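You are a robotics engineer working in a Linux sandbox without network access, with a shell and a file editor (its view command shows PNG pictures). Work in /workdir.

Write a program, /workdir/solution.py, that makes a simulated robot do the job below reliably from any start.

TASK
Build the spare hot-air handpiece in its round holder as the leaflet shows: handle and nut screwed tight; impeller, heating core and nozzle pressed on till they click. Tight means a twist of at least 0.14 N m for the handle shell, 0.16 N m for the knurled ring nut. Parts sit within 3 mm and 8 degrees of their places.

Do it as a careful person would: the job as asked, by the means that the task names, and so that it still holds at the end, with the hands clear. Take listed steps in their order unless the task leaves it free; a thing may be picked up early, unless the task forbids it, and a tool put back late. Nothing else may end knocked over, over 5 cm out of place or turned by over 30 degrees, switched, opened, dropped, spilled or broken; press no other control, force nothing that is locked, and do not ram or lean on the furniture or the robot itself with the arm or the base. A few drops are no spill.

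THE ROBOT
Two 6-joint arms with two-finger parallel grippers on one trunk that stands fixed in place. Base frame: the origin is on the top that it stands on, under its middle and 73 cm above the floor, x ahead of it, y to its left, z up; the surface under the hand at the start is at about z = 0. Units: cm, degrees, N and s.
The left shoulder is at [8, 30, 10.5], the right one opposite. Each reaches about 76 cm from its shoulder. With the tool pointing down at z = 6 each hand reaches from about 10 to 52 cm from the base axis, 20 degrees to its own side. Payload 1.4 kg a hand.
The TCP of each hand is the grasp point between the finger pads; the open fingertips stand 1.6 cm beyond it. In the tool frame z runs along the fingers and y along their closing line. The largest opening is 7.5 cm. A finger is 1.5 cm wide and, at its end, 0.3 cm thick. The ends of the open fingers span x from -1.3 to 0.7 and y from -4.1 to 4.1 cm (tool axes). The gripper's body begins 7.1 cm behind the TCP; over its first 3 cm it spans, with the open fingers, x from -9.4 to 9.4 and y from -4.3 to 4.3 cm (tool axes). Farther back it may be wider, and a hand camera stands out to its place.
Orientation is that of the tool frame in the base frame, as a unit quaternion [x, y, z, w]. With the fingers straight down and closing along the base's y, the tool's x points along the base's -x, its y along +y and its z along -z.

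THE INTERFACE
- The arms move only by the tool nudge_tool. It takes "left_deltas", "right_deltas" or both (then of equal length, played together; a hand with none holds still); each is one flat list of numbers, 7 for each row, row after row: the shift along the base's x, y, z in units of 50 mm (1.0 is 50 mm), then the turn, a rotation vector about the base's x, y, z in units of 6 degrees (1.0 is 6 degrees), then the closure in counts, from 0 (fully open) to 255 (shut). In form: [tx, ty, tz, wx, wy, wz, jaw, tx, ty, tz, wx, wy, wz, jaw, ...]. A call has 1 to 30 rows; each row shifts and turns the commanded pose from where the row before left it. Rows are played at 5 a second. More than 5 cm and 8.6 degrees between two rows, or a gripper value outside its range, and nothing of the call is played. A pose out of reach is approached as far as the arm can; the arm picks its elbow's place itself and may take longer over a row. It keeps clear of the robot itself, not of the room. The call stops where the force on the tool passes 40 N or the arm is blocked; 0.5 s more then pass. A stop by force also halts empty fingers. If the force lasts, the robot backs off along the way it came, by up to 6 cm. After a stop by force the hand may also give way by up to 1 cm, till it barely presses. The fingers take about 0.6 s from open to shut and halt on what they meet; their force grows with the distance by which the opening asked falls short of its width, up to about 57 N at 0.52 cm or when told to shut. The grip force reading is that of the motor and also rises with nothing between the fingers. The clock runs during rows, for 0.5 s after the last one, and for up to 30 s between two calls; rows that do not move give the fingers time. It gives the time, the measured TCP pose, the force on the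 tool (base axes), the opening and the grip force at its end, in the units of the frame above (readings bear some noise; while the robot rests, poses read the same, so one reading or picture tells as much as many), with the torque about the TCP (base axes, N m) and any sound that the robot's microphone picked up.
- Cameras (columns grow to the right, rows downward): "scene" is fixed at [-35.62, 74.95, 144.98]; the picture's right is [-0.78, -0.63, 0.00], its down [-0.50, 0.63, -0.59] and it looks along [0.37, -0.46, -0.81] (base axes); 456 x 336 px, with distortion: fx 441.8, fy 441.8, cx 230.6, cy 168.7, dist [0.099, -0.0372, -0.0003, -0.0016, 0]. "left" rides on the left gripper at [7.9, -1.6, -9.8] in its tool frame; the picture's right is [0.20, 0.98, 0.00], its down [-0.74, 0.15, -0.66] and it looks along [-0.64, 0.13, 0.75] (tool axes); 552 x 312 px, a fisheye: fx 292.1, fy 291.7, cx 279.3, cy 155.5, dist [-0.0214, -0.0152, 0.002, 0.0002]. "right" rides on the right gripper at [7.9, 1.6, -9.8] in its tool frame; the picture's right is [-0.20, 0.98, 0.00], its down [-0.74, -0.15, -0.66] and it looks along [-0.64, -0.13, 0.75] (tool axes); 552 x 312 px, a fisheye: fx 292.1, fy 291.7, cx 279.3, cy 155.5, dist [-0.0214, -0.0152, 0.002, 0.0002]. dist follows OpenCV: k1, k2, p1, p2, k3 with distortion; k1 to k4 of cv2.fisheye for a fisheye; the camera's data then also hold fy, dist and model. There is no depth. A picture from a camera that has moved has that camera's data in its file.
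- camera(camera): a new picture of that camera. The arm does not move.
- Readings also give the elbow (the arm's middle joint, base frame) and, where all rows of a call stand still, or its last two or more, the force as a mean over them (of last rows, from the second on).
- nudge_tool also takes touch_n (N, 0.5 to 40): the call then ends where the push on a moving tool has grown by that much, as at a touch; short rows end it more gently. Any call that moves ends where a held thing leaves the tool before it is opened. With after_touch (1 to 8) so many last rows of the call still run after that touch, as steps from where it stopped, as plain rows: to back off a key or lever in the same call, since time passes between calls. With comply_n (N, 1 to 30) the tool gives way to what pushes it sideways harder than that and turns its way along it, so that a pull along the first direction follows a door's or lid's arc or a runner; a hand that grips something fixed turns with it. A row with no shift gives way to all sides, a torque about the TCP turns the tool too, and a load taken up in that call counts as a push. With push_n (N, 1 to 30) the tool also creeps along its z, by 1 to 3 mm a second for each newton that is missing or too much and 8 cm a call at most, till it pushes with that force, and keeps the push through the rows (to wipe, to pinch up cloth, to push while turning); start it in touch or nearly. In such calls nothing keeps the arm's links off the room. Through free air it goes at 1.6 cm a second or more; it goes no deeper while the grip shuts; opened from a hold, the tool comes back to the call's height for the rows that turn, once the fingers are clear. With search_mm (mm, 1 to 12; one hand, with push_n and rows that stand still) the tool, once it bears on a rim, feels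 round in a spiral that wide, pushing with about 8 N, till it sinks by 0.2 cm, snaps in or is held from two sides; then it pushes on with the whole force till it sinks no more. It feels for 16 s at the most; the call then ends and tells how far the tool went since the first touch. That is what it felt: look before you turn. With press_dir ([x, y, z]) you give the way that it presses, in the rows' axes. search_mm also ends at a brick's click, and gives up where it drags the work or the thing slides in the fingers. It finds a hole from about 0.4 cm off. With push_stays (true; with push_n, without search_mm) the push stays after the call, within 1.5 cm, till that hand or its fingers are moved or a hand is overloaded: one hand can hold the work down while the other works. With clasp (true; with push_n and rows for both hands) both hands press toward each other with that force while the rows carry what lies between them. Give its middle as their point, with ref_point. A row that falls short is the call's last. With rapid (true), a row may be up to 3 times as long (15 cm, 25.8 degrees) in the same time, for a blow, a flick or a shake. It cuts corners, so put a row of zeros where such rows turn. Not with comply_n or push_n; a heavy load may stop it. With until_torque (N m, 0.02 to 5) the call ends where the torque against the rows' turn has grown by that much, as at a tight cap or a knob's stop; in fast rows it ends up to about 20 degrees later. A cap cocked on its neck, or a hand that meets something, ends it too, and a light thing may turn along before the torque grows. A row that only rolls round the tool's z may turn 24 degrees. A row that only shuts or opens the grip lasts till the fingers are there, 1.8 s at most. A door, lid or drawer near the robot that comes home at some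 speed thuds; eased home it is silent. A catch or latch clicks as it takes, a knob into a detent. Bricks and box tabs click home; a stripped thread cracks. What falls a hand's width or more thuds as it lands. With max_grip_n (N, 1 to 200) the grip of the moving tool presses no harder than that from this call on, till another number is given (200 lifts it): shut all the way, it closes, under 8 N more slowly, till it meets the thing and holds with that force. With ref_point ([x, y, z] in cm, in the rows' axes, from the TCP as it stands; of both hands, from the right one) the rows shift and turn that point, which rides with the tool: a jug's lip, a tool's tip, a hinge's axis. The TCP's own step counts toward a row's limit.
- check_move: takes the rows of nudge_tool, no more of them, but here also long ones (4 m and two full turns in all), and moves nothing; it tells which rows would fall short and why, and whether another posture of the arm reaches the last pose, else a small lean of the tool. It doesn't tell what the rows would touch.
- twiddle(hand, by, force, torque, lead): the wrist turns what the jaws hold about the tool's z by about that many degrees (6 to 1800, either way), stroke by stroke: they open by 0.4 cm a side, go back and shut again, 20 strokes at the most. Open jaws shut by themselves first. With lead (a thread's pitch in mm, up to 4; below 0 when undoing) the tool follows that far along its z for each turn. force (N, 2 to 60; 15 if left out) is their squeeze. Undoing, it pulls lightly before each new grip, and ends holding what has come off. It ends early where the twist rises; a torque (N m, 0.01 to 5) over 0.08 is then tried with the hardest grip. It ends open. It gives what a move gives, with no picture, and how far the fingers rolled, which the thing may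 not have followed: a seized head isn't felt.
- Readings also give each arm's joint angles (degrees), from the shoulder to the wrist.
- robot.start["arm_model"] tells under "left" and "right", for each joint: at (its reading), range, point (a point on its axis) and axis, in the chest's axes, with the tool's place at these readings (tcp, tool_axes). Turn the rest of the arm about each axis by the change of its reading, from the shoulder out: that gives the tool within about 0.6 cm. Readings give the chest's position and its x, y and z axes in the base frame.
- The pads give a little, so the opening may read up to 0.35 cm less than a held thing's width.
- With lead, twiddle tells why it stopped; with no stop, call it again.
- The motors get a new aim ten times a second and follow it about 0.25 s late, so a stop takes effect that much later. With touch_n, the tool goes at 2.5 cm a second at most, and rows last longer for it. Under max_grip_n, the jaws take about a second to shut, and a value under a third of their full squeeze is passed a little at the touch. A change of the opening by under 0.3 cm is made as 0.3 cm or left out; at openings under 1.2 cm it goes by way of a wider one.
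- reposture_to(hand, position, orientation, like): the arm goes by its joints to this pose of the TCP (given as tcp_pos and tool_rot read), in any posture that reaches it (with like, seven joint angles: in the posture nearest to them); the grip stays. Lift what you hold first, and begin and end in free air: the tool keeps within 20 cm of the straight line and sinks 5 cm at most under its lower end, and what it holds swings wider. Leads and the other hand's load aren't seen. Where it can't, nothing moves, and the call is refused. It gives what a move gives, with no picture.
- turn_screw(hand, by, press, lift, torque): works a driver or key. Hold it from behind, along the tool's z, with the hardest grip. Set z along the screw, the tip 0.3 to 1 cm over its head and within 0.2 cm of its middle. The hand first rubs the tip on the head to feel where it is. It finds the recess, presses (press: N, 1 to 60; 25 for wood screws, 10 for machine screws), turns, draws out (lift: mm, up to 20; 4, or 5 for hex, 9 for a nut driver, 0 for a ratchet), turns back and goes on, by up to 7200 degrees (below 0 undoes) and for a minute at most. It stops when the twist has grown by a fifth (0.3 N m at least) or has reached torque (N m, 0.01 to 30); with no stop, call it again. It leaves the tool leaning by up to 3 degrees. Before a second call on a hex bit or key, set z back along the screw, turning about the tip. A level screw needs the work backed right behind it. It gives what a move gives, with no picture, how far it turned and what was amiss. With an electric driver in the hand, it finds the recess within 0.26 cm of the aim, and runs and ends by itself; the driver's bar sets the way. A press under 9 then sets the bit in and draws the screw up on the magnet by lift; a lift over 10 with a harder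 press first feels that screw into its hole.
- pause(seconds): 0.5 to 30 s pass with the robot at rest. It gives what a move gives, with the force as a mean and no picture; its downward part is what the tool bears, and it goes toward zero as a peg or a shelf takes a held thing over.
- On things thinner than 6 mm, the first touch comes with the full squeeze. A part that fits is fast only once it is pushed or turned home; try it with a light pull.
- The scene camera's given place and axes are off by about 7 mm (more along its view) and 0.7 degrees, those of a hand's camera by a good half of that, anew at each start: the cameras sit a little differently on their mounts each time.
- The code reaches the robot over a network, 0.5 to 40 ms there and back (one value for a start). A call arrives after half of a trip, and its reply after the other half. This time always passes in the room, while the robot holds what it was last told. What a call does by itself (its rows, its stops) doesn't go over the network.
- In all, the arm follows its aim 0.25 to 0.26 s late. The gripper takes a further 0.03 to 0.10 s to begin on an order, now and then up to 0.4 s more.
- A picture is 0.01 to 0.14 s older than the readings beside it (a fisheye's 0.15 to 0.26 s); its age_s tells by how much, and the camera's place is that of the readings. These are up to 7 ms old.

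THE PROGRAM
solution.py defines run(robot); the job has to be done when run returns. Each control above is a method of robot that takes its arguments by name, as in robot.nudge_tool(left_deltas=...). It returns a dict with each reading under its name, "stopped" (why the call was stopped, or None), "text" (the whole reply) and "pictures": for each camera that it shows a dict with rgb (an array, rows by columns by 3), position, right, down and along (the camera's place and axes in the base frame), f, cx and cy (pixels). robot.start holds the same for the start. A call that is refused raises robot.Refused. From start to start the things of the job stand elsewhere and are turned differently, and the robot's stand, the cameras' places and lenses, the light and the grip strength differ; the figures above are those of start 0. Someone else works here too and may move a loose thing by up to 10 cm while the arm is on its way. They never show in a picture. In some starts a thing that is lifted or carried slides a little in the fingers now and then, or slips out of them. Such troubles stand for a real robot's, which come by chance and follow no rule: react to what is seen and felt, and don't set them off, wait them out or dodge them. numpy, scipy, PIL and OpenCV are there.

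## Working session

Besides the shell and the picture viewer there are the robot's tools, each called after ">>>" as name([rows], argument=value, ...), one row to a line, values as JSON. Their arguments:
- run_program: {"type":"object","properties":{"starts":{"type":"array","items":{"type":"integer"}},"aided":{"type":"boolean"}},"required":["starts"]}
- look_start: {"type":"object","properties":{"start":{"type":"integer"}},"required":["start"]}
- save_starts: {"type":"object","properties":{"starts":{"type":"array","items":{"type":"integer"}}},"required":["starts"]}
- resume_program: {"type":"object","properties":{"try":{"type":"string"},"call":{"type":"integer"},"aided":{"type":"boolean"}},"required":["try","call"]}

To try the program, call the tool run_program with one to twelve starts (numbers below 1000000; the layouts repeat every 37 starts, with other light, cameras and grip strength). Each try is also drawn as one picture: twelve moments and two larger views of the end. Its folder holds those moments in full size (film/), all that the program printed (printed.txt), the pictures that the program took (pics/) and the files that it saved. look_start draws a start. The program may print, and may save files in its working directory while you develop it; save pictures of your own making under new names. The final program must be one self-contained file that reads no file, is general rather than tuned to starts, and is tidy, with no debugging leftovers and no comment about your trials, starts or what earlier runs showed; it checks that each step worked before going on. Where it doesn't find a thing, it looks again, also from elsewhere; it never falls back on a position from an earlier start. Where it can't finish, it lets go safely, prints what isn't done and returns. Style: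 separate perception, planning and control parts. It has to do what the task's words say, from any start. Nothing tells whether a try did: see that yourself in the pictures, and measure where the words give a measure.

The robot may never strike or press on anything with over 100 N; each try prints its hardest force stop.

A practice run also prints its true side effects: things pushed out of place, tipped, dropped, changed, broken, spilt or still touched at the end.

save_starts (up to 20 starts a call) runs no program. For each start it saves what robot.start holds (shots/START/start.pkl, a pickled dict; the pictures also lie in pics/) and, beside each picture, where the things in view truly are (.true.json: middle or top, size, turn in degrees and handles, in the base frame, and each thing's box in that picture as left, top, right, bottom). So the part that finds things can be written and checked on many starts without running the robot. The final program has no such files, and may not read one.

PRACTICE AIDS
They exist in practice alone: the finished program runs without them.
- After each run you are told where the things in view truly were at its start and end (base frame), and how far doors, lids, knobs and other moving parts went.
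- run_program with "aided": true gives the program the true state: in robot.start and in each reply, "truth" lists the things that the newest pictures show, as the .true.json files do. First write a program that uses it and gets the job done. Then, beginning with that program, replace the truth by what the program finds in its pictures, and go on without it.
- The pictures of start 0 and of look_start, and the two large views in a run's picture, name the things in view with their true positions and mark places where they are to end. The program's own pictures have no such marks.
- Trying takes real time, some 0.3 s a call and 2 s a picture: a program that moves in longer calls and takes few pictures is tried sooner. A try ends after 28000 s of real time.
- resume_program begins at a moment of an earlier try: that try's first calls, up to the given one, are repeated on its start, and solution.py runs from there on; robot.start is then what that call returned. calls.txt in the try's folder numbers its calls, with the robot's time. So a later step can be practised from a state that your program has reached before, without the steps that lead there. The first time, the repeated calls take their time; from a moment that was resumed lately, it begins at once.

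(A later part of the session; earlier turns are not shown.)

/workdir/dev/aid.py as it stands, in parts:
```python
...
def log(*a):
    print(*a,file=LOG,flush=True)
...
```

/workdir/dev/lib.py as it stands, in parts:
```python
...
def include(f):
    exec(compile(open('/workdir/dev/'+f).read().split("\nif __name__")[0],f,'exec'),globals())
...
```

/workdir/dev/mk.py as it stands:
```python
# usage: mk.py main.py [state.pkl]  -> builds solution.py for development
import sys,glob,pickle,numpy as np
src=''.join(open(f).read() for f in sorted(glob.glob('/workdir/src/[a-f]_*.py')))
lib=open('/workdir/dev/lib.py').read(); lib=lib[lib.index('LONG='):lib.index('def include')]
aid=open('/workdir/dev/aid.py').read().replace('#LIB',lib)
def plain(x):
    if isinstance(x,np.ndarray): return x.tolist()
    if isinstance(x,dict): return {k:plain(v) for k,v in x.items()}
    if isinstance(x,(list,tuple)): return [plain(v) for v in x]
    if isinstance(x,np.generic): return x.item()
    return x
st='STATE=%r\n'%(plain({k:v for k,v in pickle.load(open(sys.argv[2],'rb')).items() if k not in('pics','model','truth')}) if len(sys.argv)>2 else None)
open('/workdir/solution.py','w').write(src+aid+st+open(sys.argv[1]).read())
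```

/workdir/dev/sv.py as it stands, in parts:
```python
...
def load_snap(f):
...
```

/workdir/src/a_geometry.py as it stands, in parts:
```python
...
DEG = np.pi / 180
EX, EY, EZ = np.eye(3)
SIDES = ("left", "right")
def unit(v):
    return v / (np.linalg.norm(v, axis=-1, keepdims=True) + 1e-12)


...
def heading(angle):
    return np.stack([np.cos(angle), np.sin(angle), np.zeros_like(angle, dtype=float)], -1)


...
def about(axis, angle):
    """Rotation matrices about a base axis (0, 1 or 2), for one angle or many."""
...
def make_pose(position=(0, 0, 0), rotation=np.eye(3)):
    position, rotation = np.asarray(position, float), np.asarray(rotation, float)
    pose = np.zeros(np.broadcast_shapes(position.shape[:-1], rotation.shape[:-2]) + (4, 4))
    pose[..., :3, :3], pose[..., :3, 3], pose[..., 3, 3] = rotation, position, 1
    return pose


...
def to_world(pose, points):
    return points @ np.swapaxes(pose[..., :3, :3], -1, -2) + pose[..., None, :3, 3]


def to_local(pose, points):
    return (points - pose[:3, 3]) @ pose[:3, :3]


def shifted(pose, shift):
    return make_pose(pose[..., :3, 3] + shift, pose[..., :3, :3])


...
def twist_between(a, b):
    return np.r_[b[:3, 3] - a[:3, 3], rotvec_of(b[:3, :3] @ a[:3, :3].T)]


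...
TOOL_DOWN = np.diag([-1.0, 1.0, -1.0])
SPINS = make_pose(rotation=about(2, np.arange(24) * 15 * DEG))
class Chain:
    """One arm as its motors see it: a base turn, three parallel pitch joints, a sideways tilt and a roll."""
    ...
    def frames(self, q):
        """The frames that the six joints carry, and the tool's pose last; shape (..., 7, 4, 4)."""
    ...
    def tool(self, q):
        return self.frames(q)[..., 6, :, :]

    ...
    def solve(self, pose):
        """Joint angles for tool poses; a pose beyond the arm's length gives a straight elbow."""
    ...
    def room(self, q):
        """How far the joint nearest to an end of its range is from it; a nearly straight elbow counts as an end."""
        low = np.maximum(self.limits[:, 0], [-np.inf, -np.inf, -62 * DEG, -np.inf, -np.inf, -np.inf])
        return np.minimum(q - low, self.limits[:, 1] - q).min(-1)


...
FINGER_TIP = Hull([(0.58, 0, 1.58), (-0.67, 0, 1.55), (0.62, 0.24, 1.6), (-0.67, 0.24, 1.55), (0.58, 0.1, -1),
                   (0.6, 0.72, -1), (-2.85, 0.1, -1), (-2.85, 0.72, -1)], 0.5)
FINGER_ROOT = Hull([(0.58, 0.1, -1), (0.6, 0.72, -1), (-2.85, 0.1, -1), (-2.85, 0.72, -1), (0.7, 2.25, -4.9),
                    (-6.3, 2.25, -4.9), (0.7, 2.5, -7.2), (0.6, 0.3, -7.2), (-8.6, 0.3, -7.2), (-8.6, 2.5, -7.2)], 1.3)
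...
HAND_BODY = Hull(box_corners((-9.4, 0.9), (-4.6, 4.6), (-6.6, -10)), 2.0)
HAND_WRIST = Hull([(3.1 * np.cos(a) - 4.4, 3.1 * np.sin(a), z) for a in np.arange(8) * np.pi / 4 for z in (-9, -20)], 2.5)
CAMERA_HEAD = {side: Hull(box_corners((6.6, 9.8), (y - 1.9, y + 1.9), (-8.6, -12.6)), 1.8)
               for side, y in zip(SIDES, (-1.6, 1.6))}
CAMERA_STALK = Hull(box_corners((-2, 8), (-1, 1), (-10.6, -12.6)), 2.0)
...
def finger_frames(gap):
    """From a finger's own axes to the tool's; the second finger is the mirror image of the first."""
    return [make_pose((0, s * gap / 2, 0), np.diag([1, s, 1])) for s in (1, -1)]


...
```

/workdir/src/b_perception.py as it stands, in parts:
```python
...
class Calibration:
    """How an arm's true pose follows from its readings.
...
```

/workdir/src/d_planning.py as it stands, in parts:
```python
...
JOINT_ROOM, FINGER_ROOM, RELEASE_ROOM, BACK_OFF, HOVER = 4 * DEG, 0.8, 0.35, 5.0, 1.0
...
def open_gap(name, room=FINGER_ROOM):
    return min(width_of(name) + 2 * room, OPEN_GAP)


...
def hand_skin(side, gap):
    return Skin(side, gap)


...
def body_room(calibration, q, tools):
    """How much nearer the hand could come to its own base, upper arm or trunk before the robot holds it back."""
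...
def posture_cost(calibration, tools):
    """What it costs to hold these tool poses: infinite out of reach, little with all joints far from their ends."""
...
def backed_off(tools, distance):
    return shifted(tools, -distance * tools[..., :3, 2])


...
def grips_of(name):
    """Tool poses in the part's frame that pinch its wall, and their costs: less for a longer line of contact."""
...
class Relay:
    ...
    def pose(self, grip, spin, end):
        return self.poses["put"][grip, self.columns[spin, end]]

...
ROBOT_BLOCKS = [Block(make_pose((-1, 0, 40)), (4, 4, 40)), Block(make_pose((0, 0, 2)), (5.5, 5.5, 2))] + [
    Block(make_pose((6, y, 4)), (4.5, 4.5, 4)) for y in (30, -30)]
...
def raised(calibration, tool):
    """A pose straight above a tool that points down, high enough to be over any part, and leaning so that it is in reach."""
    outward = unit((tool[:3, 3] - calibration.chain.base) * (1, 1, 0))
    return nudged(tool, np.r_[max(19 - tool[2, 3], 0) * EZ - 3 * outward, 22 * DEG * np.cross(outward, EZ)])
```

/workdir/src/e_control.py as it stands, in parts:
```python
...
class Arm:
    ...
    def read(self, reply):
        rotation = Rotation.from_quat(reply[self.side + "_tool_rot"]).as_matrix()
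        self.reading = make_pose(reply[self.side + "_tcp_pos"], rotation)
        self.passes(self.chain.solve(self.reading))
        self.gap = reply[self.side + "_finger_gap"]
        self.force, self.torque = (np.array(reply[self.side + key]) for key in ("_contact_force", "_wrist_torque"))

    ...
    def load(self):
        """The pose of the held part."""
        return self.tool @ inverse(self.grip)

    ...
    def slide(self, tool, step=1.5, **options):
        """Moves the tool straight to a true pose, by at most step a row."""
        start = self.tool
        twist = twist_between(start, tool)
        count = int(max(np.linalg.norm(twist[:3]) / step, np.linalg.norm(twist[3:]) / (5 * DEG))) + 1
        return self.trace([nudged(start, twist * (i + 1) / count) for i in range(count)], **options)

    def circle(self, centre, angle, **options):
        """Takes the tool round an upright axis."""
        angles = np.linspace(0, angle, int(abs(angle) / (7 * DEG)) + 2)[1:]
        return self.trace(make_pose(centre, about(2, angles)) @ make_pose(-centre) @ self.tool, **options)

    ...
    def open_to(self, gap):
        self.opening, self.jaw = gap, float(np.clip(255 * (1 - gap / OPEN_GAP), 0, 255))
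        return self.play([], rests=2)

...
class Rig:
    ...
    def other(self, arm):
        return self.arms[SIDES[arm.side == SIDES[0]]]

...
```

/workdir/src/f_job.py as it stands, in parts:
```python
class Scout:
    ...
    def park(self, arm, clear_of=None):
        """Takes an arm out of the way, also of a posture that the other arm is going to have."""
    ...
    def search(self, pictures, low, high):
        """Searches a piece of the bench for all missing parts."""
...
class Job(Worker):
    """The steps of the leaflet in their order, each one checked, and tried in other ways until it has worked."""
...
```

```bash
cd /workdir/runs; cat > ../dev/strokes.py <<'E'
import re,sys,numpy as np
for f in sys.argv[1:]:
    out=[]
    for l in open(f+'/log.txt'):
        if 'STROKES' in l: out.append('\n'+f[-7:]+' '+l.split('STROKES')[1].strip()+': ')
        elif ' stroke ' in l:
            v=[float(x) for x in re.findall(r'-?\d+\.?\d*',l.split('stroke')[1])]
            out.append('%.2f/%.0f/%.2f '%(v[2],np.hypot(v[3],v[4]),v[7]))
        elif 'left the tool' in l: out.append('LEFT')
        elif 'come tight' in l: out.append('FAIL')
    print(''.join(out))
E
python ../dev/strokes.py 031_start0 031_start14 031_start6 031_start10 031_start4 031_start7 | cut -c1-420; grep -A14 "1077 t=" 031_start0/log.txt | cut -c1-120 | tail -13
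```

```text
_start0 3.04 right 9 [-0.13  0.48 -0.87]: -0.02/1/11.45 0.00/1/11.05 0.04/1/11.11 0.04/1/11.13 0.08/1/10.94 0.07/1/10.85 0.02/0/10.73 0.05/3/10.71 0.27/1/10.89 0.24/1/10.82 
_start0 3.67 left 8 [ 0.77  0.01 -0.64]: 0.01/2/17.87 0.08/1/17.70 0.06/1/17.63 0.09/1/17.47 0.05/1/17.58 0.07/1/17.53 0.06/2/17.40 0.07/2/17.36 0.04/0/17.52 0.03/1/17.46 0.10/2/17.46 LEFT0.00/2/17.10 LEFT0.01/2/16.59 0.26/2/17.79 FAIL
_start0 3.81 left 8 [ 0.76 -0.   -0.65]: -0.03/0/17.62 LEFT-0.02/1/16.43 LEFT-0.01/3/16.49 LEFT-0.03/2/16.28 LEFT-0.04/3/16.51 0.15/1/17.02 0.15/0/17.15 0.28/2/17.06 0.16/1/17.19 LEFT0.04/2/16.15 0.27/1/17.00 LEFT-0.05/1/16.20 LEFT0.08/3/16.49 0.13/2/17.00 FAIL
_start0 3.80 left 8 [ 0.77 -0.02 -0.64]: -0.01/1/17.33 0.20/2/17.19 0.22/3/17.26 

start14 3.05 right 9 [-0.13  0.48 -0.87]: 0.03/1/11.04 0.05/1/10.90 0.03/2/10.88 0.01/1/10.79 0.00/1/10.88 0.00/2/10.65 0.02/1/10.95 0.05/2/10.50 0.26/2/10.65 0.28/1/10.81 
start14 3.67 left 8 [ 0.77  0.   -0.64]: -0.02/3/17.71 0.05/1/17.69 0.09/1/17.72 0.07/2/17.50 0.04/2/17.57 0.03/2/17.37 0.06/1/17.67 0.06/0/17.48 0.07/1/17.45 0.03/2/17.53 0.07/1/17.59 0.50/2/17.39 LEFT-0.03/0/16.90 LEFT-0.01/1/18.66 FAIL
start14 3.84 left 8 [ 0.77  0.   -0.64]: -0.02/2/17.25 0.57/1/16.83 LEFT0.04/1/16.52 0.67/1/17.06 0.68/1/17.08 

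_start6 3.04 left 9 [ 0.49  0.13 -0.86]: -0.04/2/11.22 0.04/1/11.16 0.05/0/11.17 0.01/2/10.83 0.05/2/10.93 0.01/1/10.92 0.07/1/10.79 0.03/2/10.79 0.48/1/10.75 0.42/1/10.89 
_start6 3.68 right 8 [-0.19  0.74 -0.64]: 0.02/1/17.80 0.04/2/17.77 0.05/1/17.52 0.05/2/17.52 0.05/3/17.48 0.07/2/17.32 0.04/1/17.23 0.06/2/17.30 0.07/1/17.28 0.04/3/17.37 0.06/2/17.26 0.58/3/17.38 LEFT0.01/0/18.60 LEFT0.00/1/18.67 FAIL
_start6 3.82 right 8 [-0.19  0.74 -0.65]: 0.05/1/16.90 0.66/3/17.08 0.54/3/17.15 

start10 3.04 right 9 [-0.13  0.48 -0.87]: 0.05/1/11.15 0.01/0/10.89 0.07/1/10.95 0.05/1/11.10 0.03/1/10.61 0.03/2/10.75 0.01/2/10.98 0.03/2/10.73 0.33/2/10.82 0.45/4/11.24 
start10 3.67 left 8 [ 0.77 -0.   -0.64]: -0.01/3/17.63 0.03/1/17.69 0.06/1/17.75 0.04/1/17.69 0.02/2/17.43 0.03/1/17.51 0.07/2/17.38 0.04/2/17.51 0.05/1/17.48 0.08/1/17.43 0.07/1/17.34 0.56/2/17.56 0.57/1/17.48 

_start4 2.99 left 9 [ 0.09  0.33 -0.94]: 0.05/1/11.71 0.04/1/11.84 0.04/2/11.92 0.07/1/11.77 0.07/1/11.59 0.01/0/11.67 0.08/1/11.67 0.04/1/11.71 0.54/2/11.54 0.33/2/11.88 

_start7 2.91 left 9 [ 0.24  0.25 -0.94]: -0.02/2/11.68 0.03/1/11.88 0.05/1/11.69 0.08/0/11.74 0.03/1/11.52 0.02/0/11.64 0.00/1/11.58 0.06/2/11.50 0.41/1/11.43 0.41/3/11.49 
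1091 t=1193 w=1083    stroke [ 0.01 -0.05  0.08] [-1.3  0.6  0.2] 4.33 17.70
1100 t=1209 w=1091    stroke [ 0.07 -0.08  0.06] [ 0.6 -0.6 -0.1] 4.20 17.63
1108 t=1222 w=1098    stroke [-0.01 -0.03  0.09] [-1.3  0.6 -1. ] 4.33 17.47
1114 t=1235 w=1106    stroke [0.03 0.   0.05] [-0.5  0.1  0.6] 4.20 17.58
1121 t=1249 w=1115    stroke [ 0.05 -0.04  0.07] [-0.4  0.9 -0.2] 4.33 17.53
1130 t=1264 w=1124    stroke [-0.04 -0.04  0.06] [-1.3 -0.8  0.6] 4.20 17.40
1136 t=1276 w=1133    stroke [ 0.01 -0.09  0.07] [-1.4  1.4  0.4] 4.33 17.36
1145 t=1291 w=1141    stroke [-0.03 -0.01  0.04] [-0.4  0.2  0.5] 4.20 17.52
1153 t=1305 w=1149    stroke [-0.05 -0.04  0.03] [-1.   0.9 -0.6] 4.33 17.46
1161 t=1319 w=1157    stroke [ 0.02 -0.05  0.1 ] [0.1 1.5 0.7] 4.20 17.46
   [call 1172 t=1336] {} STOP | stopped in row 18 (left hand): the held thing left the tool; the commanded pose is now t
1172 t=1336 w=1168    stroke [ 0.   -0.02  0.  ] [1.5 0.1 0.3] 0.00 17.10
   [call 1180 t=1350] {} STOP | stopped in row 12 (left hand): the held thing left the tool; the commanded pose is now t
```

```bash
cd /workdir; sed -n 105,194p src/a_geometry.py; export OMP_NUM_THREADS=1 OPENBLAS_NUM_THREADS=1; cat > dev/t14.py <<'E'
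exec(open('/workdir/dev/lib.py').read()); include('sv.py')
for f,name in (('runs/031_start7/s*_done_core.pkl','mica'),('runs/031_start8/s*_done_drum.pkl','motor')):
    st,cal,pics,W=load_snap(f); b=W.loose[name]; print(name,b.middle, st['truth'][name]['centre'],np.array(cal['left'].chain.ranges if hasattr(cal['left'].chain,'ranges') else 0))
    tools=(b.pose@SPINS@grips_of(name)[0][:,None]).reshape(-1,4,4); tools=tools[(tools[:,2,2]<-0.3)&(abs(tools[:,2,1])<0.3)]
    for side,c in cal.items():
        q=c.solve(tools); room=np.minimum(c.chain.room(q),78*DEG-abs(q[:,4])); ok=room>0
        print(side,len(tools),'reach',ok.sum(),(room>JOINT_ROOM).sum())
        if ok.any():
            t=tools[ok]; br=body_room(c,q[ok],t); sk=hand_skin(side,round(open_gap(name,0.5),1)); cr=(sk.room(W,t,-9,3*sk.needs,[name])/sk.needs).min(1)
            bo=[posture_cost(c,x) for x in (backed_off(t,5),shifted(t,4*EZ))]
            for i in np.argsort(-np.minimum(np.minimum(br,cr-1),room[ok]/DEG/4))[:8]: print('  z',t[i,:3,2],'x',t[i,:3,0],'room %.0f body %.1f crowd %.1f'%(room[ok][i]/DEG,br[i],cr[i]),bo[0][i].round(1),bo[1][i].round(1),(q[ok][i]/DEG).round())
E
python dev/t14.py
```

```text
TOOL_DOWN = np.diag([-1.0, 1.0, -1.0])
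SPINS = make_pose(rotation=about(2, np.arange(24) * 15 * DEG))


class Chain:
    """One arm as its motors see it: a base turn, three parallel pitch joints, a sideways tilt and a roll."""

    USED = [0, 1, 3, 4, 5, 6]
    ZERO_DEG = np.array([0, 0, 90, 90, 90, 0.0])
    AXES = np.array([EZ, EY, EY, EY, EX, EZ])
    STIFFNESS = np.array([8000, 8000, 8000, 1000, 1000, 1000.0])  # N cm per radian that the command is ahead

    def __init__(self, model, chest):
        points, axes = np.array(model["point"])[self.USED] + chest, unit(np.array(model["axis"])[self.USED])
        tcp = np.array(model["tcp"]) + chest
        for i, angle in enumerate((self.ZERO_DEG - np.array(model["at"])[self.USED]) * DEG):
            r = turn(axes[i] * angle)
            points[i + 1:], axes[i + 1:] = (points[i + 1:] - points[i]) @ r.T + points[i], axes[i + 1:] @ r.T
            tcp = r @ (tcp - points[i]) + points[i]
        sign = np.sign((axes * self.AXES).sum(1))
        self.limits = np.sort(sign[:, None] * (np.array(model["range"])[self.USED] - self.ZERO_DEG[:, None]), 1) * DEG
        self.base = points[0] * [1, 1, 0]
        wrist = np.array([points[3, 0], 0, points[4, 2]])
        flat = [1, 0, 1]
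        self.links = np.diff([self.base * flat, points[1] * flat, points[2] * flat, points[3] * flat, wrist, wrist,
                              tcp * flat], axis=0)

    def frames(self, q):
        """The frames that the six joints carry, and the tool's pose last; shape (..., 7, 4, 4)."""
        q = np.asarray(q)
        rotation, position, out = np.eye(3), self.base, []
        for i, axis in enumerate((2, 1, 1, 1, 0, 2)):
            rotation = rotation @ about(axis, q[..., i])
            out.append(make_pose(position, rotation))
            position = position + rotation @ self.links[i]
        return np.stack(out + [make_pose(position, rotation @ TOOL_DOWN)], -3)

    def tool(self, q):
        return self.frames(q)[..., 6, :, :]

    @classmethod
    def axes_of(cls, frames):
        return (frames[..., :6, :3, :3] @ cls.AXES[..., None])[..., 0]

    def levers(self, q, point):
        """The lever about each joint of a downward force at a point (tool axes)."""
        frames = self.frames(q)
        arms = to_world(frames[..., 6, :, :], np.atleast_2d(point)) - frames[..., :6, :3, 3]
        return (np.cross(arms, -EZ) * self.axes_of(frames)).sum(-1)

    def softness(self, q, point):
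        """How far below a point (tool axes) the command has to be for each newton that it presses down with."""
        return (self.levers(q, point) ** 2 / self.STIFFNESS).sum(-1)

    def solve(self, pose):
        """Joint angles for tool poses; a pose beyond the arm's length gives a straight elbow."""
        rotation = pose[..., :3, :3] @ TOOL_DOWN
        wrist = pose[..., :3, 3] - rotation @ self.links[5] - self.base
        q1 = azimuth(wrist)
        m = about(2, -q1) @ rotation
        pitch = np.arctan2(m[..., 0, 2], m[..., 2, 2])
        q5, q6 = np.arcsin(np.clip(-m[..., 1, 2], -1, 1)), np.arctan2(m[..., 1, 0], m[..., 1, 1])
        x = np.hypot(wrist[..., 0], wrist[..., 1]) - self.links[0, 0] - self.links[3, 2] * np.sin(pitch)
        z = wrist[..., 2] - self.links[0, 2] - self.links[3, 2] * np.cos(pitch)
        upper, fore = np.linalg.norm(self.links[1:3], axis=1)
        lean_upper, lean_fore = np.arctan2(self.links[1:3, 0], self.links[1:3, 2])
        bend = np.arccos(np.clip((x * x + z * z - upper ** 2 - fore ** 2) / (2 * upper * fore), -1, 1))
        q2 = np.arctan2(x, z) - np.arctan2(fore * np.sin(bend), upper + fore * np.cos(bend)) - lean_upper
        q3 = bend + lean_upper - lean_fore
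        return np.stack([q1, q2, q3, wrap(pitch - q2 - q3), q5, q6], -1)

    def room(self, q):
        """How far the joint nearest to an end of its range is from it; a nearly straight elbow counts as an end."""
        low = np.maximum(self.limits[:, 0], [-np.inf, -np.inf, -62 * DEG, -np.inf, -np.inf, -np.inf])
        return np.minimum(q - low, self.limits[:, 1] - q).min(-1)


LINK_RADIUS = 3.6


def link_spheres(frames):
    """The middles of spheres (of LINK_RADIUS) along an arm, from its base to its wrist."""
    joints, spheres = frames[..., :5, :3, 3], []
    for i, count in enumerate((3, 5, 5, 3)):
        share = np.linspace(0, 1, count + 1)[1:, None]
        spheres.append(joints[..., i:i + 1, :] * (1 - share) + joints[..., i + 1:i + 2, :] * share)
    return np.concatenate(spheres, -2)


mica [12.18 28.    2.5 ] [13.4, 28.0, 2.5] 0
left 4080 reach 2531 2391
  z [-0.74 -0.2  -0.64] x [-0.62 -0.17  0.77] room 12 body -0.4 crowd 3.0 inf inf [  5.  19.  42. -14.  -6.   7.]
  z [-0.17 -0.04 -0.98] x [-0.95 -0.25  0.18] room 16 body -0.6 crowd 2.6 inf inf [ -1. -28.  53. -18.  -2.  16.]
  z [-0.17 -0.04 -0.98] x [-0.95 -0.25  0.18] room 16 body -0.6 crowd 3.0 inf inf [ -0. -28.  52. -18.  -2.  16.]
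  z [-0.74 -0.2  -0.64] x [-0.62 -0.17  0.77] room 14 body -0.6 crowd 1.9 inf inf [  5.  20.  43. -16.  -6.   7.]
  z [-0.17 -0.04 -0.98] x [-0.95 -0.25  0.18] room 18 body -0.7 crowd 3.0 inf inf [ -0. -27.  54. -20.  -2.  16.]
  z [-0.74 -0.2  -0.64] x [-0.62 -0.17  0.77] room 16 body -0.7 crowd 0.8 2.0 inf [  5.  22.  43. -18.  -6.   7.]
  z [-0.17 -0.04 -0.98] x [-0.95 -0.25  0.18] room 21 body -0.7 crowd 3.0 inf inf [ -0. -27.  56. -23.  -2.  16.]
  z [-0.74 -0.2  -0.64] x [-0.62 -0.17  0.77] room 11 body -0.6 crowd 0.3 inf inf [  5.  16.  43. -13.  -6.   7.]
right 4080 reach 446 396
  z [-0.61  0.61 -0.5 ] x [ 0.35 -0.35 -0.87] room 24 body 3.0 crowd 0.3 1.4 1.3 [ 70.  48. -24. -61.  54.  43.]
  z [-0.75  0.43 -0.5 ] x [-0.43  0.25  0.87] room 5 body 3.0 crowd 0.1 inf inf [  64.   73.  -57.  -26.   63. -103.]
  z [-0.61  0.61 -0.5 ] x [ 0.35 -0.35 -0.87] room 24 body 3.0 crowd 0.0 1.4 1.3 [ 70.  48. -23. -63.  54.  43.]
  z [-0.54  0.54 -0.64] x [ 0.45 -0.45 -0.77] room 24 body 3.0 crowd -0.1 1.0 1.1 [ 72.  53. -38. -44.  45.  47.]
  z [-0.54  0.54 -0.64] x [ 0.45 -0.45 -0.77] room 25 body 3.0 crowd -0.1 1.0 0.9 [ 72.  53. -37. -46.  45.  47.]
  z [-0.61  0.61 -0.5 ] x [ 0.35 -0.35 -0.87] room 24 body 3.0 crowd -0.2 1.4 1.3 [ 70.  48. -22. -64.  54.  43.]
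  z [-0.54  0.54 -0.64] x [ 0.45 -0.45 -0.77] room 27 body 3.0 crowd -0.2 1.0 0.9 [ 72.  53. -35. -48.  45.  47.]
  z [-0.54  0.54 -0.64] x [ 0.45 -0.45 -0.77] room 28 body 3.0 crowd -0.5 1.0 0.9 [ 72.  53. -34. -49.  45.  47.]
motor [ 3.52 42.81  2.6 ] [4.7, 42.7, 2.6] 0
left 6240 reach 3670 3329
  z [-0.2  -0.74 -0.64] x [-0.17 -0.62  0.77] room 6 body -0.2 crowd 0.8 inf inf [86. 30. 25. -8. 11. -7.]
  z [-0.17 -0.62 -0.77] x [-0.2  -0.74  0.64] room 12 body -0.2 crowd 0.9 inf inf [ 86.  21.  30. -14.  10.  -9.]
  z [-0.17 -0.62 -0.77] x [-0.2  -0.74  0.64] room 11 body -0.2 crowd 1.3 inf inf [ 86.  20.  29. -13.  10.  -9.]
  z [-0.17 -0.62 -0.77] x [-0.2  -0.74  0.64] room 12 body -0.2 crowd 0.8 inf inf [ 86.  22.  30. -14.  10.  -9.]
  z [-0.17 -0.62 -0.77] x [-0.2  -0.74  0.64] room 13 body -0.2 crowd 0.7 inf inf [ 86.  22.  30. -15.  10.  -9.]
  z [-0.17 -0.62 -0.77] x [-0.2  -0.74  0.64] room 14 body -0.2 crowd 0.7 inf inf [ 86.  23.  31. -16.  10.  -9.]
  z [-0.17 -0.62 -0.77] x [-0.2  -0.74  0.64] room 15 body -0.2 crowd 0.7 inf inf [ 86.  23.  31. -17.  10.  -9.]
  z [-0.17 -0.62 -0.77] x [-0.2  -0.74  0.64] room 16 body -0.2 crowd 0.7 4.8 inf [ 86.  24.  31. -18.  10.  -9.]
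right 6240 reach 51 51
  z [ 0.24  0.91 -0.34] x [-0.09 -0.33 -0.94] room 12 body -3.7 crowd -2.6 inf inf [ 96.  69. -50. -90. -21.  -9.]
  z [ 0.24  0.91 -0.34] x [-0.09 -0.33 -0.94] room 5 body -3.5 crowd -3.2 inf inf [ 96.  73. -57. -87. -21.  -9.]
  z [ 0.24  0.91 -0.34] x [-0.09 -0.33 -0.94] room 12 body -3.7 crowd -3.2 inf inf [ 96.  69. -50. -91. -21.  -9.]
  z [ 0.24  0.91 -0.34] x [-0.09 -0.33 -0.94] room 6 body -3.5 crowd -3.8 inf inf [ 96.  73. -56. -88. -21.  -9.]
  z [ 0.24  0.91 -0.34] x [-0.09 -0.33 -0.94] room 13 body -3.7 crowd -3.8 inf inf [ 96.  69. -49. -92. -21.  -9.]
  z [ 0.    0.94 -0.34] x [ 0.   -0.34 -0.94] room 19 body -1.5 crowd -4.3 inf inf [ 93.  65. -43. -96.  -3.  -3.]
  z [ 0.    0.94 -0.34] x [ 0.   -0.34 -0.94] room 14 body -1.5 crowd -4.3 inf inf [ 92.  68. -48. -94.  -3.  -3.]
  z [ 0.    0.94 -0.34] x [ 0.   -0.34 -0.94] room 20 body -1.5 crowd -4.3 inf inf [ 93.  66. -42. -96.  -3.  -3.]
```

```bash
cd /workdir; head -30 dev/sc1.py; echo ......; cat dev/sc3.py | head -20; ls runs/*/*.pkl | grep -v "/s0\|/s1\|sv.pkl" | head -20; sed -n 1,104p src/a_geometry.py | grep -A1 "^def " | grep -v "^--" | cut -c1-150 | head -50
```

```text
exec(open('/workdir/dev/lib.py').read())
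import re
o=pickle.load(open('runs/024_start1/cm.pkl','rb')); st=pickle.load(open('shots/1/start.pkl','rb'))
ch={s:Chain(st['arm_model'][s],np.array([0,0,10.5])) for s in SIDES}
D=[]
for s,q,r,jaw in o:
    if r.startswith('every'): bad=0
    elif 'body' in r and re.search(r'row ([\d, ]+) \(',r).group(1).strip() in('7','6, 7'): bad=1
    else: continue
    fr=ch[s].frames(q); D.append((s,fr,bad,q,jaw))
bad=np.array([d[2] for d in D])==1; print(len(D),bad.sum())
def seg(P,a,b):
    t=np.clip((P-a)@(b-a)/((b-a)@(b-a)),0,1); return np.linalg.norm(P-a-t[...,None]*(b-a),axis=-1)
H=np.array([(hand_spheres(fr[6],s)-ch[s].base)*(1,1 if s=='left' else -1,1) for s,fr,b,q,j in D])
jaw=np.array([d[4] for d in D]); print([bad[jaw==j].mean() for j in (0,150)])
U=np.array([seg(hand_spheres(fr[6],s),fr[1,:3,3],fr[2,:3,3]) for s,fr,b,q,j in D])
for z0 in (4,8,11):
    d=np.hypot(np.hypot(H[...,0],H[...,1]),np.maximum(H[...,2]-z0,0))
    print(z0,'ok min',np.sort(d[~bad],0)[2].round(1))
    r=np.sort(d[~bad],0)[2]; m=(d-r).min(1)
    print('  bad margin pct',np.percentile(m[bad],[50,80,90,95,99]),'ok pct',np.percentile(m[~bad],[5,20,50]))
print('upper',np.sort(U[~bad],0)[2].round(1))
pickle.dump((D,H,U,bad),open('/tmp/sc.pkl','wb'))
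d=np.hypot(np.hypot(H[...,0],H[...,1]),np.maximum(H[...,2]-8,0)); r=np.sort(d[~bad],0)[2]; m=(d-r)
for i in np.flatnonzero(bad&(m.min(1)>1.5))[:22]: k=m[i].argmin(); print(k,m[i,k].round(1),H[i,k],U[i].argmin(),U[i].min().round(1),(D[i][3]/DEG).round(),D[i][0])
......
exec(open('/workdir/dev/lib.py').read())
D,H,U,bad=pickle.load(open('/tmp/sc.pkl','rb'))
def seg(P,a,b):
    t=np.clip((P-a)@(b-a)/((b-a)@(b-a)),0,1); return np.linalg.norm(P-a-t[...,None]*(b-a),axis=-1)
def rep(name,m):
    ok=np.sort(m[~bad]); b=np.sort(m[bad]); print(name,'ok pct',np.percentile(ok,[1,5,20,50]),'bad pct',np.percentile(b,[50,80,90,95,99]))
for gap in (7.5,3.0):
    sk={s:hand_skin(s,gap) for s in SIDES}; n=min(len(k.middles) for k in sk.values())
    S=np.array([(to_world(fr[6],sk[s].points[:n,::2].reshape(-1,3))-(6,30 if s=='left' else -30,0))*(1,1 if s=='left' else -1,1) for s,fr,b,q,j in D]).astype('f4')
    up=np.array([seg(to_world(fr[6],sk[s].points[:n,::2].reshape(-1,3)),fr[1,:3,3],fr[2,:3,3]).min() for s,fr,b,q,j in D])
    res=[]
    for hx,hy,top in itertools.product((0,2,4),(0,2,4,6),(0,3,6,9)):
        d=np.linalg.norm(np.maximum(np.abs(S)-np.array((hx,hy,top),'f4'),0),axis=2).min(1)
        for r in np.arange(1,11,.25):
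            for u in np.arange(2,7,.25):
                p=(d<r)|(up<u); res.append(((~p&bad).sum()+(p&~bad).sum(),hx,hy,top,r,u,(~p&bad).sum()))
    print(gap); print(np.array(sorted(res)[:5],float))
    _,hx,hy,top,r,u,_=sorted(res)[0]; rep('m',np.minimum(np.linalg.norm(np.maximum(np.abs(S)-(hx,hy,top),0),axis=2).min(1)-r,up-u))
runs/004_start1/leaf.pkl
runs/006_start1/ba.pkl
runs/006_start1/d.pkl
runs/006_start1/dc.pkl
runs/007_start38/ba.pkl
runs/007_start38/d.pkl
runs/007_start38/dc.pkl
runs/009_start0/d.pkl
runs/009_start12/d.pkl
runs/009_start3/d.pkl
runs/009_start5/d.pkl
runs/010_start1/d.pkl
runs/010_start3/d.pkl
runs/011_start1/d.pkl
runs/012_start1/state_damper.pkl
runs/012_start1/state_drum.pkl
runs/012_start1/state_impeller.pkl
runs/012_start1/state_motor.pkl
runs/012_start1/state_over_damper.pkl
runs/012_start1/state_over_drum.pkl
def unit(v):
    return v / (np.linalg.norm(v, axis=-1, keepdims=True) + 1e-12)
def wrap(angle):
    return (angle + np.pi) % (2 * np.pi) - np.pi
def heading(angle):
    return np.stack([np.cos(angle), np.sin(angle), np.zeros_like(angle, dtype=float)], -1)
def azimuth(v):
    return np.arctan2(v[..., 1], v[..., 0])
def turn(rotvec):
    return Rotation.from_rotvec(rotvec).as_matrix()
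def rotvec_of(matrix):
    return Rotation.from_matrix(matrix).as_rotvec()
def about(axis, angle):
    """Rotation matrices about a base axis (0, 1 or 2), for one angle or many."""
def make_pose(position=(0, 0, 0), rotation=np.eye(3)):
    position, rotation = np.asarray(position, float), np.asarray(rotation, float)
def inverse(pose):
    back = np.swapaxes(pose[..., :3, :3], -1, -2)
def to_world(pose, points):
    return points @ np.swapaxes(pose[..., :3, :3], -1, -2) + pose[..., None, :3, 3]
def to_local(pose, points):
    return (points - pose[:3, 3]) @ pose[:3, :3]
def shifted(pose, shift):
    return make_pose(pose[..., :3, 3] + shift, pose[..., :3, :3])
def nudged(pose, twist):
    """The pose shifted by twist[:3] and turned about its own origin by twist[3:], both in base axes."""
def twist_between(a, b):
    return np.r_[b[:3, 3] - a[:3, 3], rotvec_of(b[:3, :3] @ a[:3, :3].T)]
def swing(a, b):
    """The smallest rotation that takes the unit vector a to b."""
def angle_between(a, b):
    return np.arccos(np.clip(unit(a) @ unit(b), -1, 1))
```

```bash
cd /workdir; cat > dev/cm.py <<'E'
def run(robot):
    import re
    job=Job(robot); job.world.fixtures=ROBOT_BLOCKS
    for arm in job.arms.values(): arm.slide(raised(arm.calibration, arm.tool), 3)
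    for arm in job.arms.values(): job.park(arm)
    rng=np.random.default_rng(int(abs(robot.start['left_tcp_pos'][0])*1000)); out=[]; t0=time.time()
    for side,arm in job.arms.items():
      sg=1 if side=='left' else -1; ch=arm.chain
      for gap in (3.5,6.5):
        arm.open_to(gap); n=0
        while n<330:
            kind=rng.integers(3)
            c=[ch.base,ch.base*(1,-1,1),np.zeros(3)][kind] if rng.random()<0.5 else ch.base
            p=c+rng.uniform(5,16)*heading(np.array(rng.uniform(-2,2)))+rng.uniform(1,7)*EZ
            if p[0]<2: continue
            R=about(2,rng.uniform(0,2*np.pi))@about(1,rng.uniform(-60,60)*DEG)@about(0,rng.normal(0,5)*DEG)@TOOL_DOWN
            T=make_pose(p,R); away=unit((p-c)*(1,1,0)+0.5*EX*np.linalg.norm((p-c)[:2]))
            line=shifted(T,np.linspace(12,0,18)[:,None]*unit(away+0.3*EZ))
            q=ch.solve(line)
            if ch.room(q).min()<2*DEG or abs(q[:,4]).max()>75*DEG or abs(np.diff(q,axis=0)).max()>0.3: continue
            mid=arm.motors.copy(); mid[0]=np.clip(q[0,0],-0.7,0.7); 
            Q=np.vstack([arm.motors[None],np.linspace(arm.motors,mid,3)[1:],np.linspace(mid,q[0],9)[1:-1],q])
            P=ch.tool(Q); tw=[twist_between(a,b) for a,b in zip(P,P[1:])]
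            rows=[float(x) for t in tw for x in (*t[:3]/5,*t[3:]/(6*DEG),arm.jaw)]
            try: txt=robot.check_move(**{side+'_deltas':rows})['text']
            except robot.Refused as e: continue
            out.append((side,arm.gap,Q[1:],txt,job.rig.other(arm).motors)); n+=1
    pickle.dump((out,robot.start['arm_model']),open('cm.pkl','wb')); print(len(out),time.time()-t0)
E
python dev/mk.py dev/cm.py
```

```text
(no output)
```

>>> run_program(starts=[1,7], aided=true)

```text
start 1: the program ran to its end; ended at 24 s after 1328 calls; force stops 0; side effects: none; picture: runs/032_start1/film.png
truly, at the start (base frame, cm): blower drum middle [22.8, -4.5, 2.0], turned -167.0 degrees; blower motor middle [20.3, 18.9, 2.6], turned 133.0 degrees; yellow damper ring middle [35.9, 35.8, 1.4], turned -161.0 degrees; blue grip sleeve middle [39.1, 26.5, 2.5], turned 19.0 degrees; red trim ring middle [46.1, 10.6, 0.6], turned -169.0 degrees; mica sleeve middle [28.7, 11.5, 2.5], turned 84.0 degrees; steel barrel middle [34.4, -15.0, 3.7], turned -25.0 degrees; orange insulating ring middle [34.9, -7.2, 0.4], turned -152.0 degrees; perforated heat guard middle [12.8, -12.2, 1.6], turned 102.0 degrees; white impeller middle [40.9, -7.0, 0.7], turned -80.0 degrees; handle shell middle [20.6, 8.2, 2.3], turned -29.0 degrees; ceramic heating core middle [40.9, 13.0, 0.9], turned 89.0 degrees; knurled ring nut middle [42.1, -16.1, 1.4], turned 54.0 degrees; brass nozzle middle [20.9, -18.0, 1.1], turned 23.0 degrees; scrap tray middle [26.5, -36.5, 0.9], turned -90.0 degrees; leaflet middle [49.4, -47.0, 13.3], turned -90.0 degrees
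truly, at the end (base frame, cm): blower drum middle [22.8, -4.5, 2.0], turned -167.0 degrees; blower motor middle [20.3, 18.9, 2.6], turned 133.0 degrees; yellow damper ring middle [35.9, 35.8, 1.4], turned -161.0 degrees; blue grip sleeve middle [39.1, 26.5, 2.5], turned 19.0 degrees; red trim ring middle [46.1, 10.6, 0.6], turned -169.0 degrees; mica sleeve middle [28.7, 11.5, 2.5], turned 84.0 degrees; steel barrel middle [34.4, -15.0, 3.7], turned -25.0 degrees; orange insulating ring middle [34.9, -7.2, 0.4], turned -152.0 degrees; perforated heat guard middle [12.8, -12.2, 1.6], turned 102.0 degrees; white impeller middle [40.9, -7.0, 0.7], turned -80.0 degrees; handle shell middle [20.6, 8.2, 2.3], turned -29.0 degrees; ceramic heating core middle [40.9, 13.0, 0.9], turned 89.0 degrees; knurled ring nut middle [42.1, -16.1, 1.4], turned 54.0 degrees; scrap tray middle [26.5, -36.5, 0.9], turned -90.0 degrees; new blue charging board middle [23.0, -47.5, 1.8], turned -90.0 degrees; white rest block middle [23.0, -47.5, 0.7], turned -90.0 degrees
1320 146.1019594669342

start 7: the program ran to its end; ended at 67 s after 1328 calls; force stops 0; side effects: none; picture: runs/032_start7/film.png
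truly, at the start (base frame, cm): blower drum middle [56.3, 55.0, 2.0], turned -126.0 degrees; blower motor middle [15.2, 49.5, 2.6], turned -162.0 degrees; yellow damper ring middle [18.6, 63.3, 1.4], turned 72.0 degrees; blue grip sleeve middle [26.4, 39.4, 2.5], turned -43.0 degrees; red trim ring middle [33.8, 35.1, 0.6], turned -84.0 degrees; mica sleeve middle [13.4, 28.0, 2.5], turned -1.0 degrees; steel barrel middle [6.3, 9.0, 3.7], turned 102.0 degrees; orange insulating ring middle [38.6, -1.8, 0.4], turned -70.0 degrees; perforated heat guard middle [29.7, 2.0, 1.6], turned 37.0 degrees; white impeller middle [35.1, 58.6, 0.7], turned -118.0 degrees; handle shell middle [29.5, 49.9, 2.3], turned -142.0 degrees; ceramic heating core middle [10.6, 0.8, 0.9], turned -140.0 degrees; knurled ring nut middle [26.2, 14.8, 1.4], turned 179.0 degrees; brass nozzle middle [22.6, 29.6, 1.1], turned 22.0 degrees; leaflet middle [49.4, -27.0, 13.3], turned -90.0 degrees; new blue charging board middle [23.0, -27.5, 1.8], turned -90.0 degrees
truly, at the end (base frame, cm): blower drum middle [56.3, 55.0, 2.0], turned -126.0 degrees; blower motor middle [15.2, 49.5, 2.6], turned -162.0 degrees; yellow damper ring middle [18.6, 63.3, 1.4], turned 72.0 degrees; blue grip sleeve middle [26.4, 39.4, 2.5], turned -43.0 degrees; red trim ring middle [33.8, 35.1, 0.6], turned -84.0 degrees; mica sleeve middle [13.4, 28.0, 2.5], turned -1.0 degrees; steel barrel middle [6.3, 9.0, 3.7], turned 102.0 degrees; orange insulating ring middle [38.6, -1.8, 0.4], turned -70.0 degrees; perforated heat guard middle [29.7, 2.0, 1.6], turned 37.0 degrees; white impeller middle [35.1, 58.6, 0.7], turned -118.0 degrees; handle shell middle [29.5, 49.9, 2.3], turned -142.0 degrees; ceramic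 heating core middle [10.6, 0.8, 0.9], turned -140.0 degrees; knurled ring nut middle [26.2, 14.8, 1.4], turned 179.0 degrees; brass nozzle middle [22.6, 29.6, 1.1], turned 22.0 degrees; orange back cover middle [19.5, -37.5, 3.4], turned -90.0 degrees; new blue charging board middle [23.0, -27.5, 1.8], turned -90.0 degrees
1320 153.50251603126526
```

```bash
cd /workdir; export OMP_NUM_THREADS=1 OPENBLAS_NUM_THREADS=1; python - <<'E'
import pickle,re,collections,numpy as np
out,model=pickle.load(open('runs/032_start1/cm.pkl','rb'))
c=collections.Counter(re.sub(r'[\d.]+(, [\d.]+)*','#',o[3])[:260] for o in out)
for k,v in c.most_common(8): print(v,k)
print([o[3] for o in out if 'body' in o[3]][3])
E
```

```text
363 every row is in reach
327 right hand would fall short: row # (row #: the arm would meet the robot's body; short by # cm and # degrees; no clear posture reaches the last pose from here)
325 left hand would fall short: row # (row #: the arm would meet the robot's body; short by # cm and # degrees; no clear posture reaches the last pose from here)
51 left hand would fall short: row # (row #: the arm would meet the robot's body; short by # cm and # degrees; no clear posture reaches the last pose from here; it does with the tool turned by [-#, -#] degrees about the base axes)
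39 right hand would fall short: row # (row #: the arm would meet the robot's body; short by # cm and # degrees; no clear posture reaches the last pose from here; it does with the tool turned by [-#] degrees about the base axes)
38 right hand would fall short: row # (row #: the arm would meet the robot's body; short by # cm and # degrees; no clear posture reaches the last pose from here; it does with the tool turned by [-#, -#] degrees about the base axes)
33 right hand would fall short: row # (row #: the arm would meet the robot's body; short by # cm and # degrees; no clear posture reaches the last pose from here; it does with the tool turned by [#, -#] degrees about the base axes)
25 left hand would fall short: row # (row #: the arm would meet the robot's body; short by # cm and # degrees; no clear posture reaches the last pose from here; it does with the tool turned by [-#] degrees about the base axes)
left hand would fall short: row 16, 17, 18, 19, 20, 21, 22, 23, 24, 25, 26, 27 (row 16: the arm would meet the robot's body; short by 0.8 cm and 0.0 degrees; no clear posture reaches the last pose from here)
```

View /workdir/start0/pics/000_scene.png

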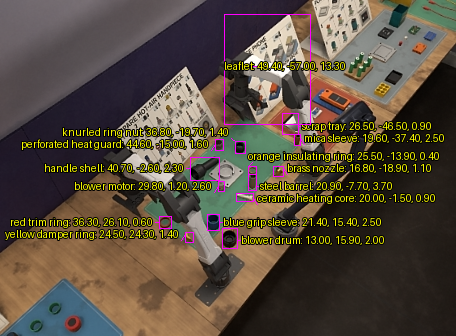

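```bash
cd /workdir; export OMP_NUM_THREADS=1 OPENBLAS_NUM_THREADS=1; cat > dev/sc4.py <<'E'
exec(open('/workdir/dev/lib.py').read())
import re
D=[]
for f in ('runs/032_start1/cm.pkl','runs/032_start7/cm.pkl'):
    out,model=pickle.load(open(f,'rb')); ch={s:Chain(model[s],np.array([0,0,10.5])) for s in SIDES}
    for s,gap,Q,txt,oq in out:
        if txt.startswith('every'): D.append((s,gap,Q[-1],0,ch[s])); continue
        m=re.search(r'\(row (\d+): the arm would meet the robot.s body; short by ([\d.]+) cm and ([\d.]+)',txt)
        if not m: continue
        r=int(m.group(1))
        if r<=len(Q)-17 or float(m.group(3))>0.5: continue
        step=12/17; sh=min(float(m.group(2))/step,1)
        D.append((s,gap,Q[r-1]+(Q[r-2]-Q[r-1])*sh,1,ch[s]))
print(len(D),sum(d[3] for d in D),ch['left'].base,ch['left'].links)
pickle.dump([(s,g,q,b,c.frames(q)) for s,g,q,b,c in D],open('/tmp/sc4.pkl','wb'))
cal={s:Calibration(ch[s],s) for s in SIDES}
for s,sg in zip(SIDES,(1,-1)):
    Q=np.array([d[2] for d in D if d[0]==s]); b=np.array([d[3] for d in D if d[0]==s])==1; T=ch[s].tool(Q); y=T[:,1,3]*sg
    r=body_room(cal[s],Q,T)
    for nm,m in (('own',y>15),('mid',abs(y)<15),('other',y<-15)):
        print(s,nm,(m&b).sum(),(m&~b).sum(),'boundary',np.percentile(r[m&b],[2,10,50,90,98]) if (m&b).any() else '','ok',np.percentile(r[m&~b],[0,2,10,50]))
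    m=b&(abs(y)<15); print(T[m][:12,:3,3])
E
python dev/sc4.py
```

```text
2481 1749 [ 6. 30.  0.] [[  2.     0.    10.5 ]
 [  0.     0.    26.4 ]
 [ 24.49   0.     6.01]
 [  0.     0.    -7.4 ]
 [  0.     0.     0.  ]
 [ -4.39   0.   -16.63]]
left own 703 274 boundary [-7.11 -2.01 -0.58  0.27  0.66] ok [-8.3  -3.9  -1.23  0.7 ]
left mid 136 86 boundary [-7.29 -3.81 -0.17  2.83  3.  ] ok [-8.61 -8.54 -5.51  1.91]
left other 18 14 boundary [-5.61 -1.71  1.5   3.    3.  ] ok [0.16 0.25 1.12 3.  ]
[[ 9.27 -9.23  6.06]
 [ 6.02 13.59  6.84]
 [15.08 -9.36  3.63]
 [ 4.3  14.94  8.26]
 [ 7.49 13.94  6.25]
 [10.58  4.21  4.09]
 [ 7.83 10.81  6.38]
 [ 7.89 14.97  3.44]
 [ 8.49 14.66  8.18]
 [ 8.1  -3.33  4.66]
 [17.93 -3.72  6.42]
 [ 9.21 -6.89  7.69]]
right own 755 273 boundary [-6.47 -2.6  -0.64  0.3   0.66] ok [-10.03  -5.32  -1.22   0.63]
right mid 120 73 boundary [-6.2  -3.65  0.02  2.95  3.  ] ok [-9.54 -7.46 -3.64  1.55]
right other 17 12 boundary [-2.45  0.54  3.    3.    3.  ] ok [2.36 2.49 2.97 3.  ]
[[  8.08  -2.24   3.02]
 [  5.9    5.15   7.52]
 [  7.76  -2.87   5.01]
 [ 17.7   -8.85   5.15]
 [  9.76   5.96   1.38]
 [  6.86 -12.89   6.04]
 [ 16.65 -10.4    6.41]
 [ 10.63  -6.58   7.65]
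 [  6.51   2.93   6.39]
 [ 17.96 -14.31  10.01]
 [  7.27 -12.56   5.  ]
 [ 14.47  -2.     4.76]]
```

```bash
cd /workdir; export OMP_NUM_THREADS=1 OPENBLAS_NUM_THREADS=1; cat > dev/sc5.py <<'E'
exec(open('/workdir/dev/lib.py').read())
D=pickle.load(open('/tmp/sc4.pkl','rb')); b=np.array([d[3] for d in D])==1
def pts(s,g):
    P=[to_world(f,h.skin) for f in finger_frames(g) for h in (FINGER_TIP,)]; R=[to_world(f,FINGER_ROOT.skin) for f in finger_frames(g)]
    return [np.vstack(P)[::4],np.vstack(R)[::2],HAND_BODY.skin,HAND_WRIST.skin,CAMERA_HEAD[s].skin,CAMERA_STALK.skin]
K=np.concatenate([[i]*len(p) for i,p in enumerate(pts('left',3.5))]); print(len(K))
X=np.array([to_world(fr[6],np.vstack(pts(s,g))[:len(K)])*(1,1 if s=='left' else -1,1) for s,g,q,_,fr in D]).astype('f4')
FR=np.array([fr for *_,fr in D]); sg=np.array([1 if d[0]=='left' else -1 for d in D])
U=np.array([to_local(fr[1],x*(1,k,1)) for fr,x,k in zip(FR,X,sg)]).astype('f4'); S=np.array([to_local(fr[0],x*(1,k,1)) for fr,x,k in zip(FR,X,sg)]).astype('f4')
def box(P,c,h):
    d=np.abs(P-np.float32(c))-np.float32(np.abs(h)); return np.sqrt((np.maximum(d,0)**2).sum(-1))+np.minimum(d.max(-1),0)
Y=X.copy(); Y[...,1]=abs(Y[...,1])
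def parts(p):
    off=np.float32(np.r_[p[0:2],0,p[2:5]])[K]
    d=[box(Y,(p[5],30,0),(p[6],p[7],p[8]))-p[9], box(S,(p[10],0,0),(p[11],p[12],p[13]))-p[14], box(U,(p[15],0,13),(p[16],p[17],13))-p[18], box(X,(p[19],0,0),(4,p[20],p[21]))-p[22], box(Y,(p[23],30,0),(p[24],p[25],p[26]))-p[27]]
    return np.array([(x-off).min(1) for x in d]),d,off
def res(p):
    m=parts(p)[0].min(0); return np.r_[np.where(b,m,np.minimum(m,0)),0.05*(p-p0)]
p0=np.r_[0,0,0,0,0, 5,2,8,0.5,2, 1,1,2,11,3, 0,0.5,0.5,3.5, -2,4,30,2, 5,2,2,5,3.]
r=least_squares(res,p0,loss='soft_l1',f_scale=0.3,max_nfev=25,diff_step=None,x_scale=1,jac=lambda p:np.array([(res(p+0.05*e)-res(p-0.05*e))/0.1 for e in np.eye(len(p))]).T)
p=r.x; print(p.round(1)); M,d,off=parts(p); m=M.min(0); w=M.argmin(0)
for i in range(5):
    if (b&(w==i)).any(): print(i,(b&(w==i)).sum(),np.percentile(m[b&(w==i)],[2,10,50,90,98]),np.bincount(K[(d[i]-off)[b&(w==i)].argmin(1)]))
print('ok',np.percentile(m[~b],[0,1,5,20]))
pickle.dump(p,open('/tmp/sc5.pkl','wb'))
E
time python dev/sc5.py
```

```text
299
[ 0.7  0.9 -1.1 -0.4 -0.7  6.2  1.1  8.4  4.3  2.2  0.5  0.5  1.2 10.9  2.4 -0.2  0.3  0.   4.1 -1.   4.  30.  -1.2  4.8  1.4  2.8  5.8  3.4]
0 762 [-1.19 -0.49  0.02  0.5   1.  ] [363 329  32   0  38]
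1 4 [-0.32 -0.29 -0.03  0.53  0.67] [1 2 0 0 1]
2 815 [-1.22 -0.66  0.02  0.58  1.04] [  0 363  72   0 363  17]
3 137 [-1.89 -1.23  0.16  1.64  2.69] [ 5 43 45 12 30  2]
4 31 [-0.94 -0.76 -0.04  0.77  0.99] [ 3 12  2  0 13  1]
ok [-1.47 -0.91 -0.43  0.25]
real	4m51.410s
user	4m41.071s
sys	0m8.392s
```

```bash
cd /workdir; export OMP_NUM_THREADS=1 OPENBLAS_NUM_THREADS=1; sed -n '1,/^p0=/p' dev/sc5.py > dev/sc6.py; cat >> dev/sc6.py <<'E'
p=pickle.load(open('/tmp/sc5.pkl','rb')); M,d,off=parts(p); rest=M[[0,1,2,4]].min(0)
mid=b&(rest>1.2); print(mid.sum())
im=np.full((700,1400,3),255,'u1')
for sel,col in ((~b|(b&~mid),(0,160,0)),):
    P=X[sel].reshape(-1,3); P=P[(abs(P[:,1])<22)&(P[:,0]<10)]
    for x,y,z in P[::1]:
        cv2.circle(im,(int(350+y*15),int(350-x*15)),1,col,-1)
        if abs(y)<6: cv2.circle(im,(int(1050+x*15),int(650-z*15)),1,col,-1)
P=X[mid].reshape(-1,3)
for x,y,z in P[(P[:,0]<10)&(abs(P[:,1])<22)]:
    cv2.circle(im,(int(350+y*15),int(350-x*15)),1,(0,0,255),-1)
    if abs(y)<6: cv2.circle(im,(int(1050+x*15),int(650-z*15)),1,(0,0,255),-1)
for k in range(-20,21,5): cv2.line(im,(350+k*15,0),(350+k*15,700),(200,200,200)); cv2.line(im,(0,350+k*15),(1400,350+k*15),(200,200,200)); cv2.line(im,(1050+k*15,0),(1050+k*15,700),(200,200,200))
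cv2.imwrite('view/a.png',im)
E
python dev/sc6.py
```

```text
299
154
```

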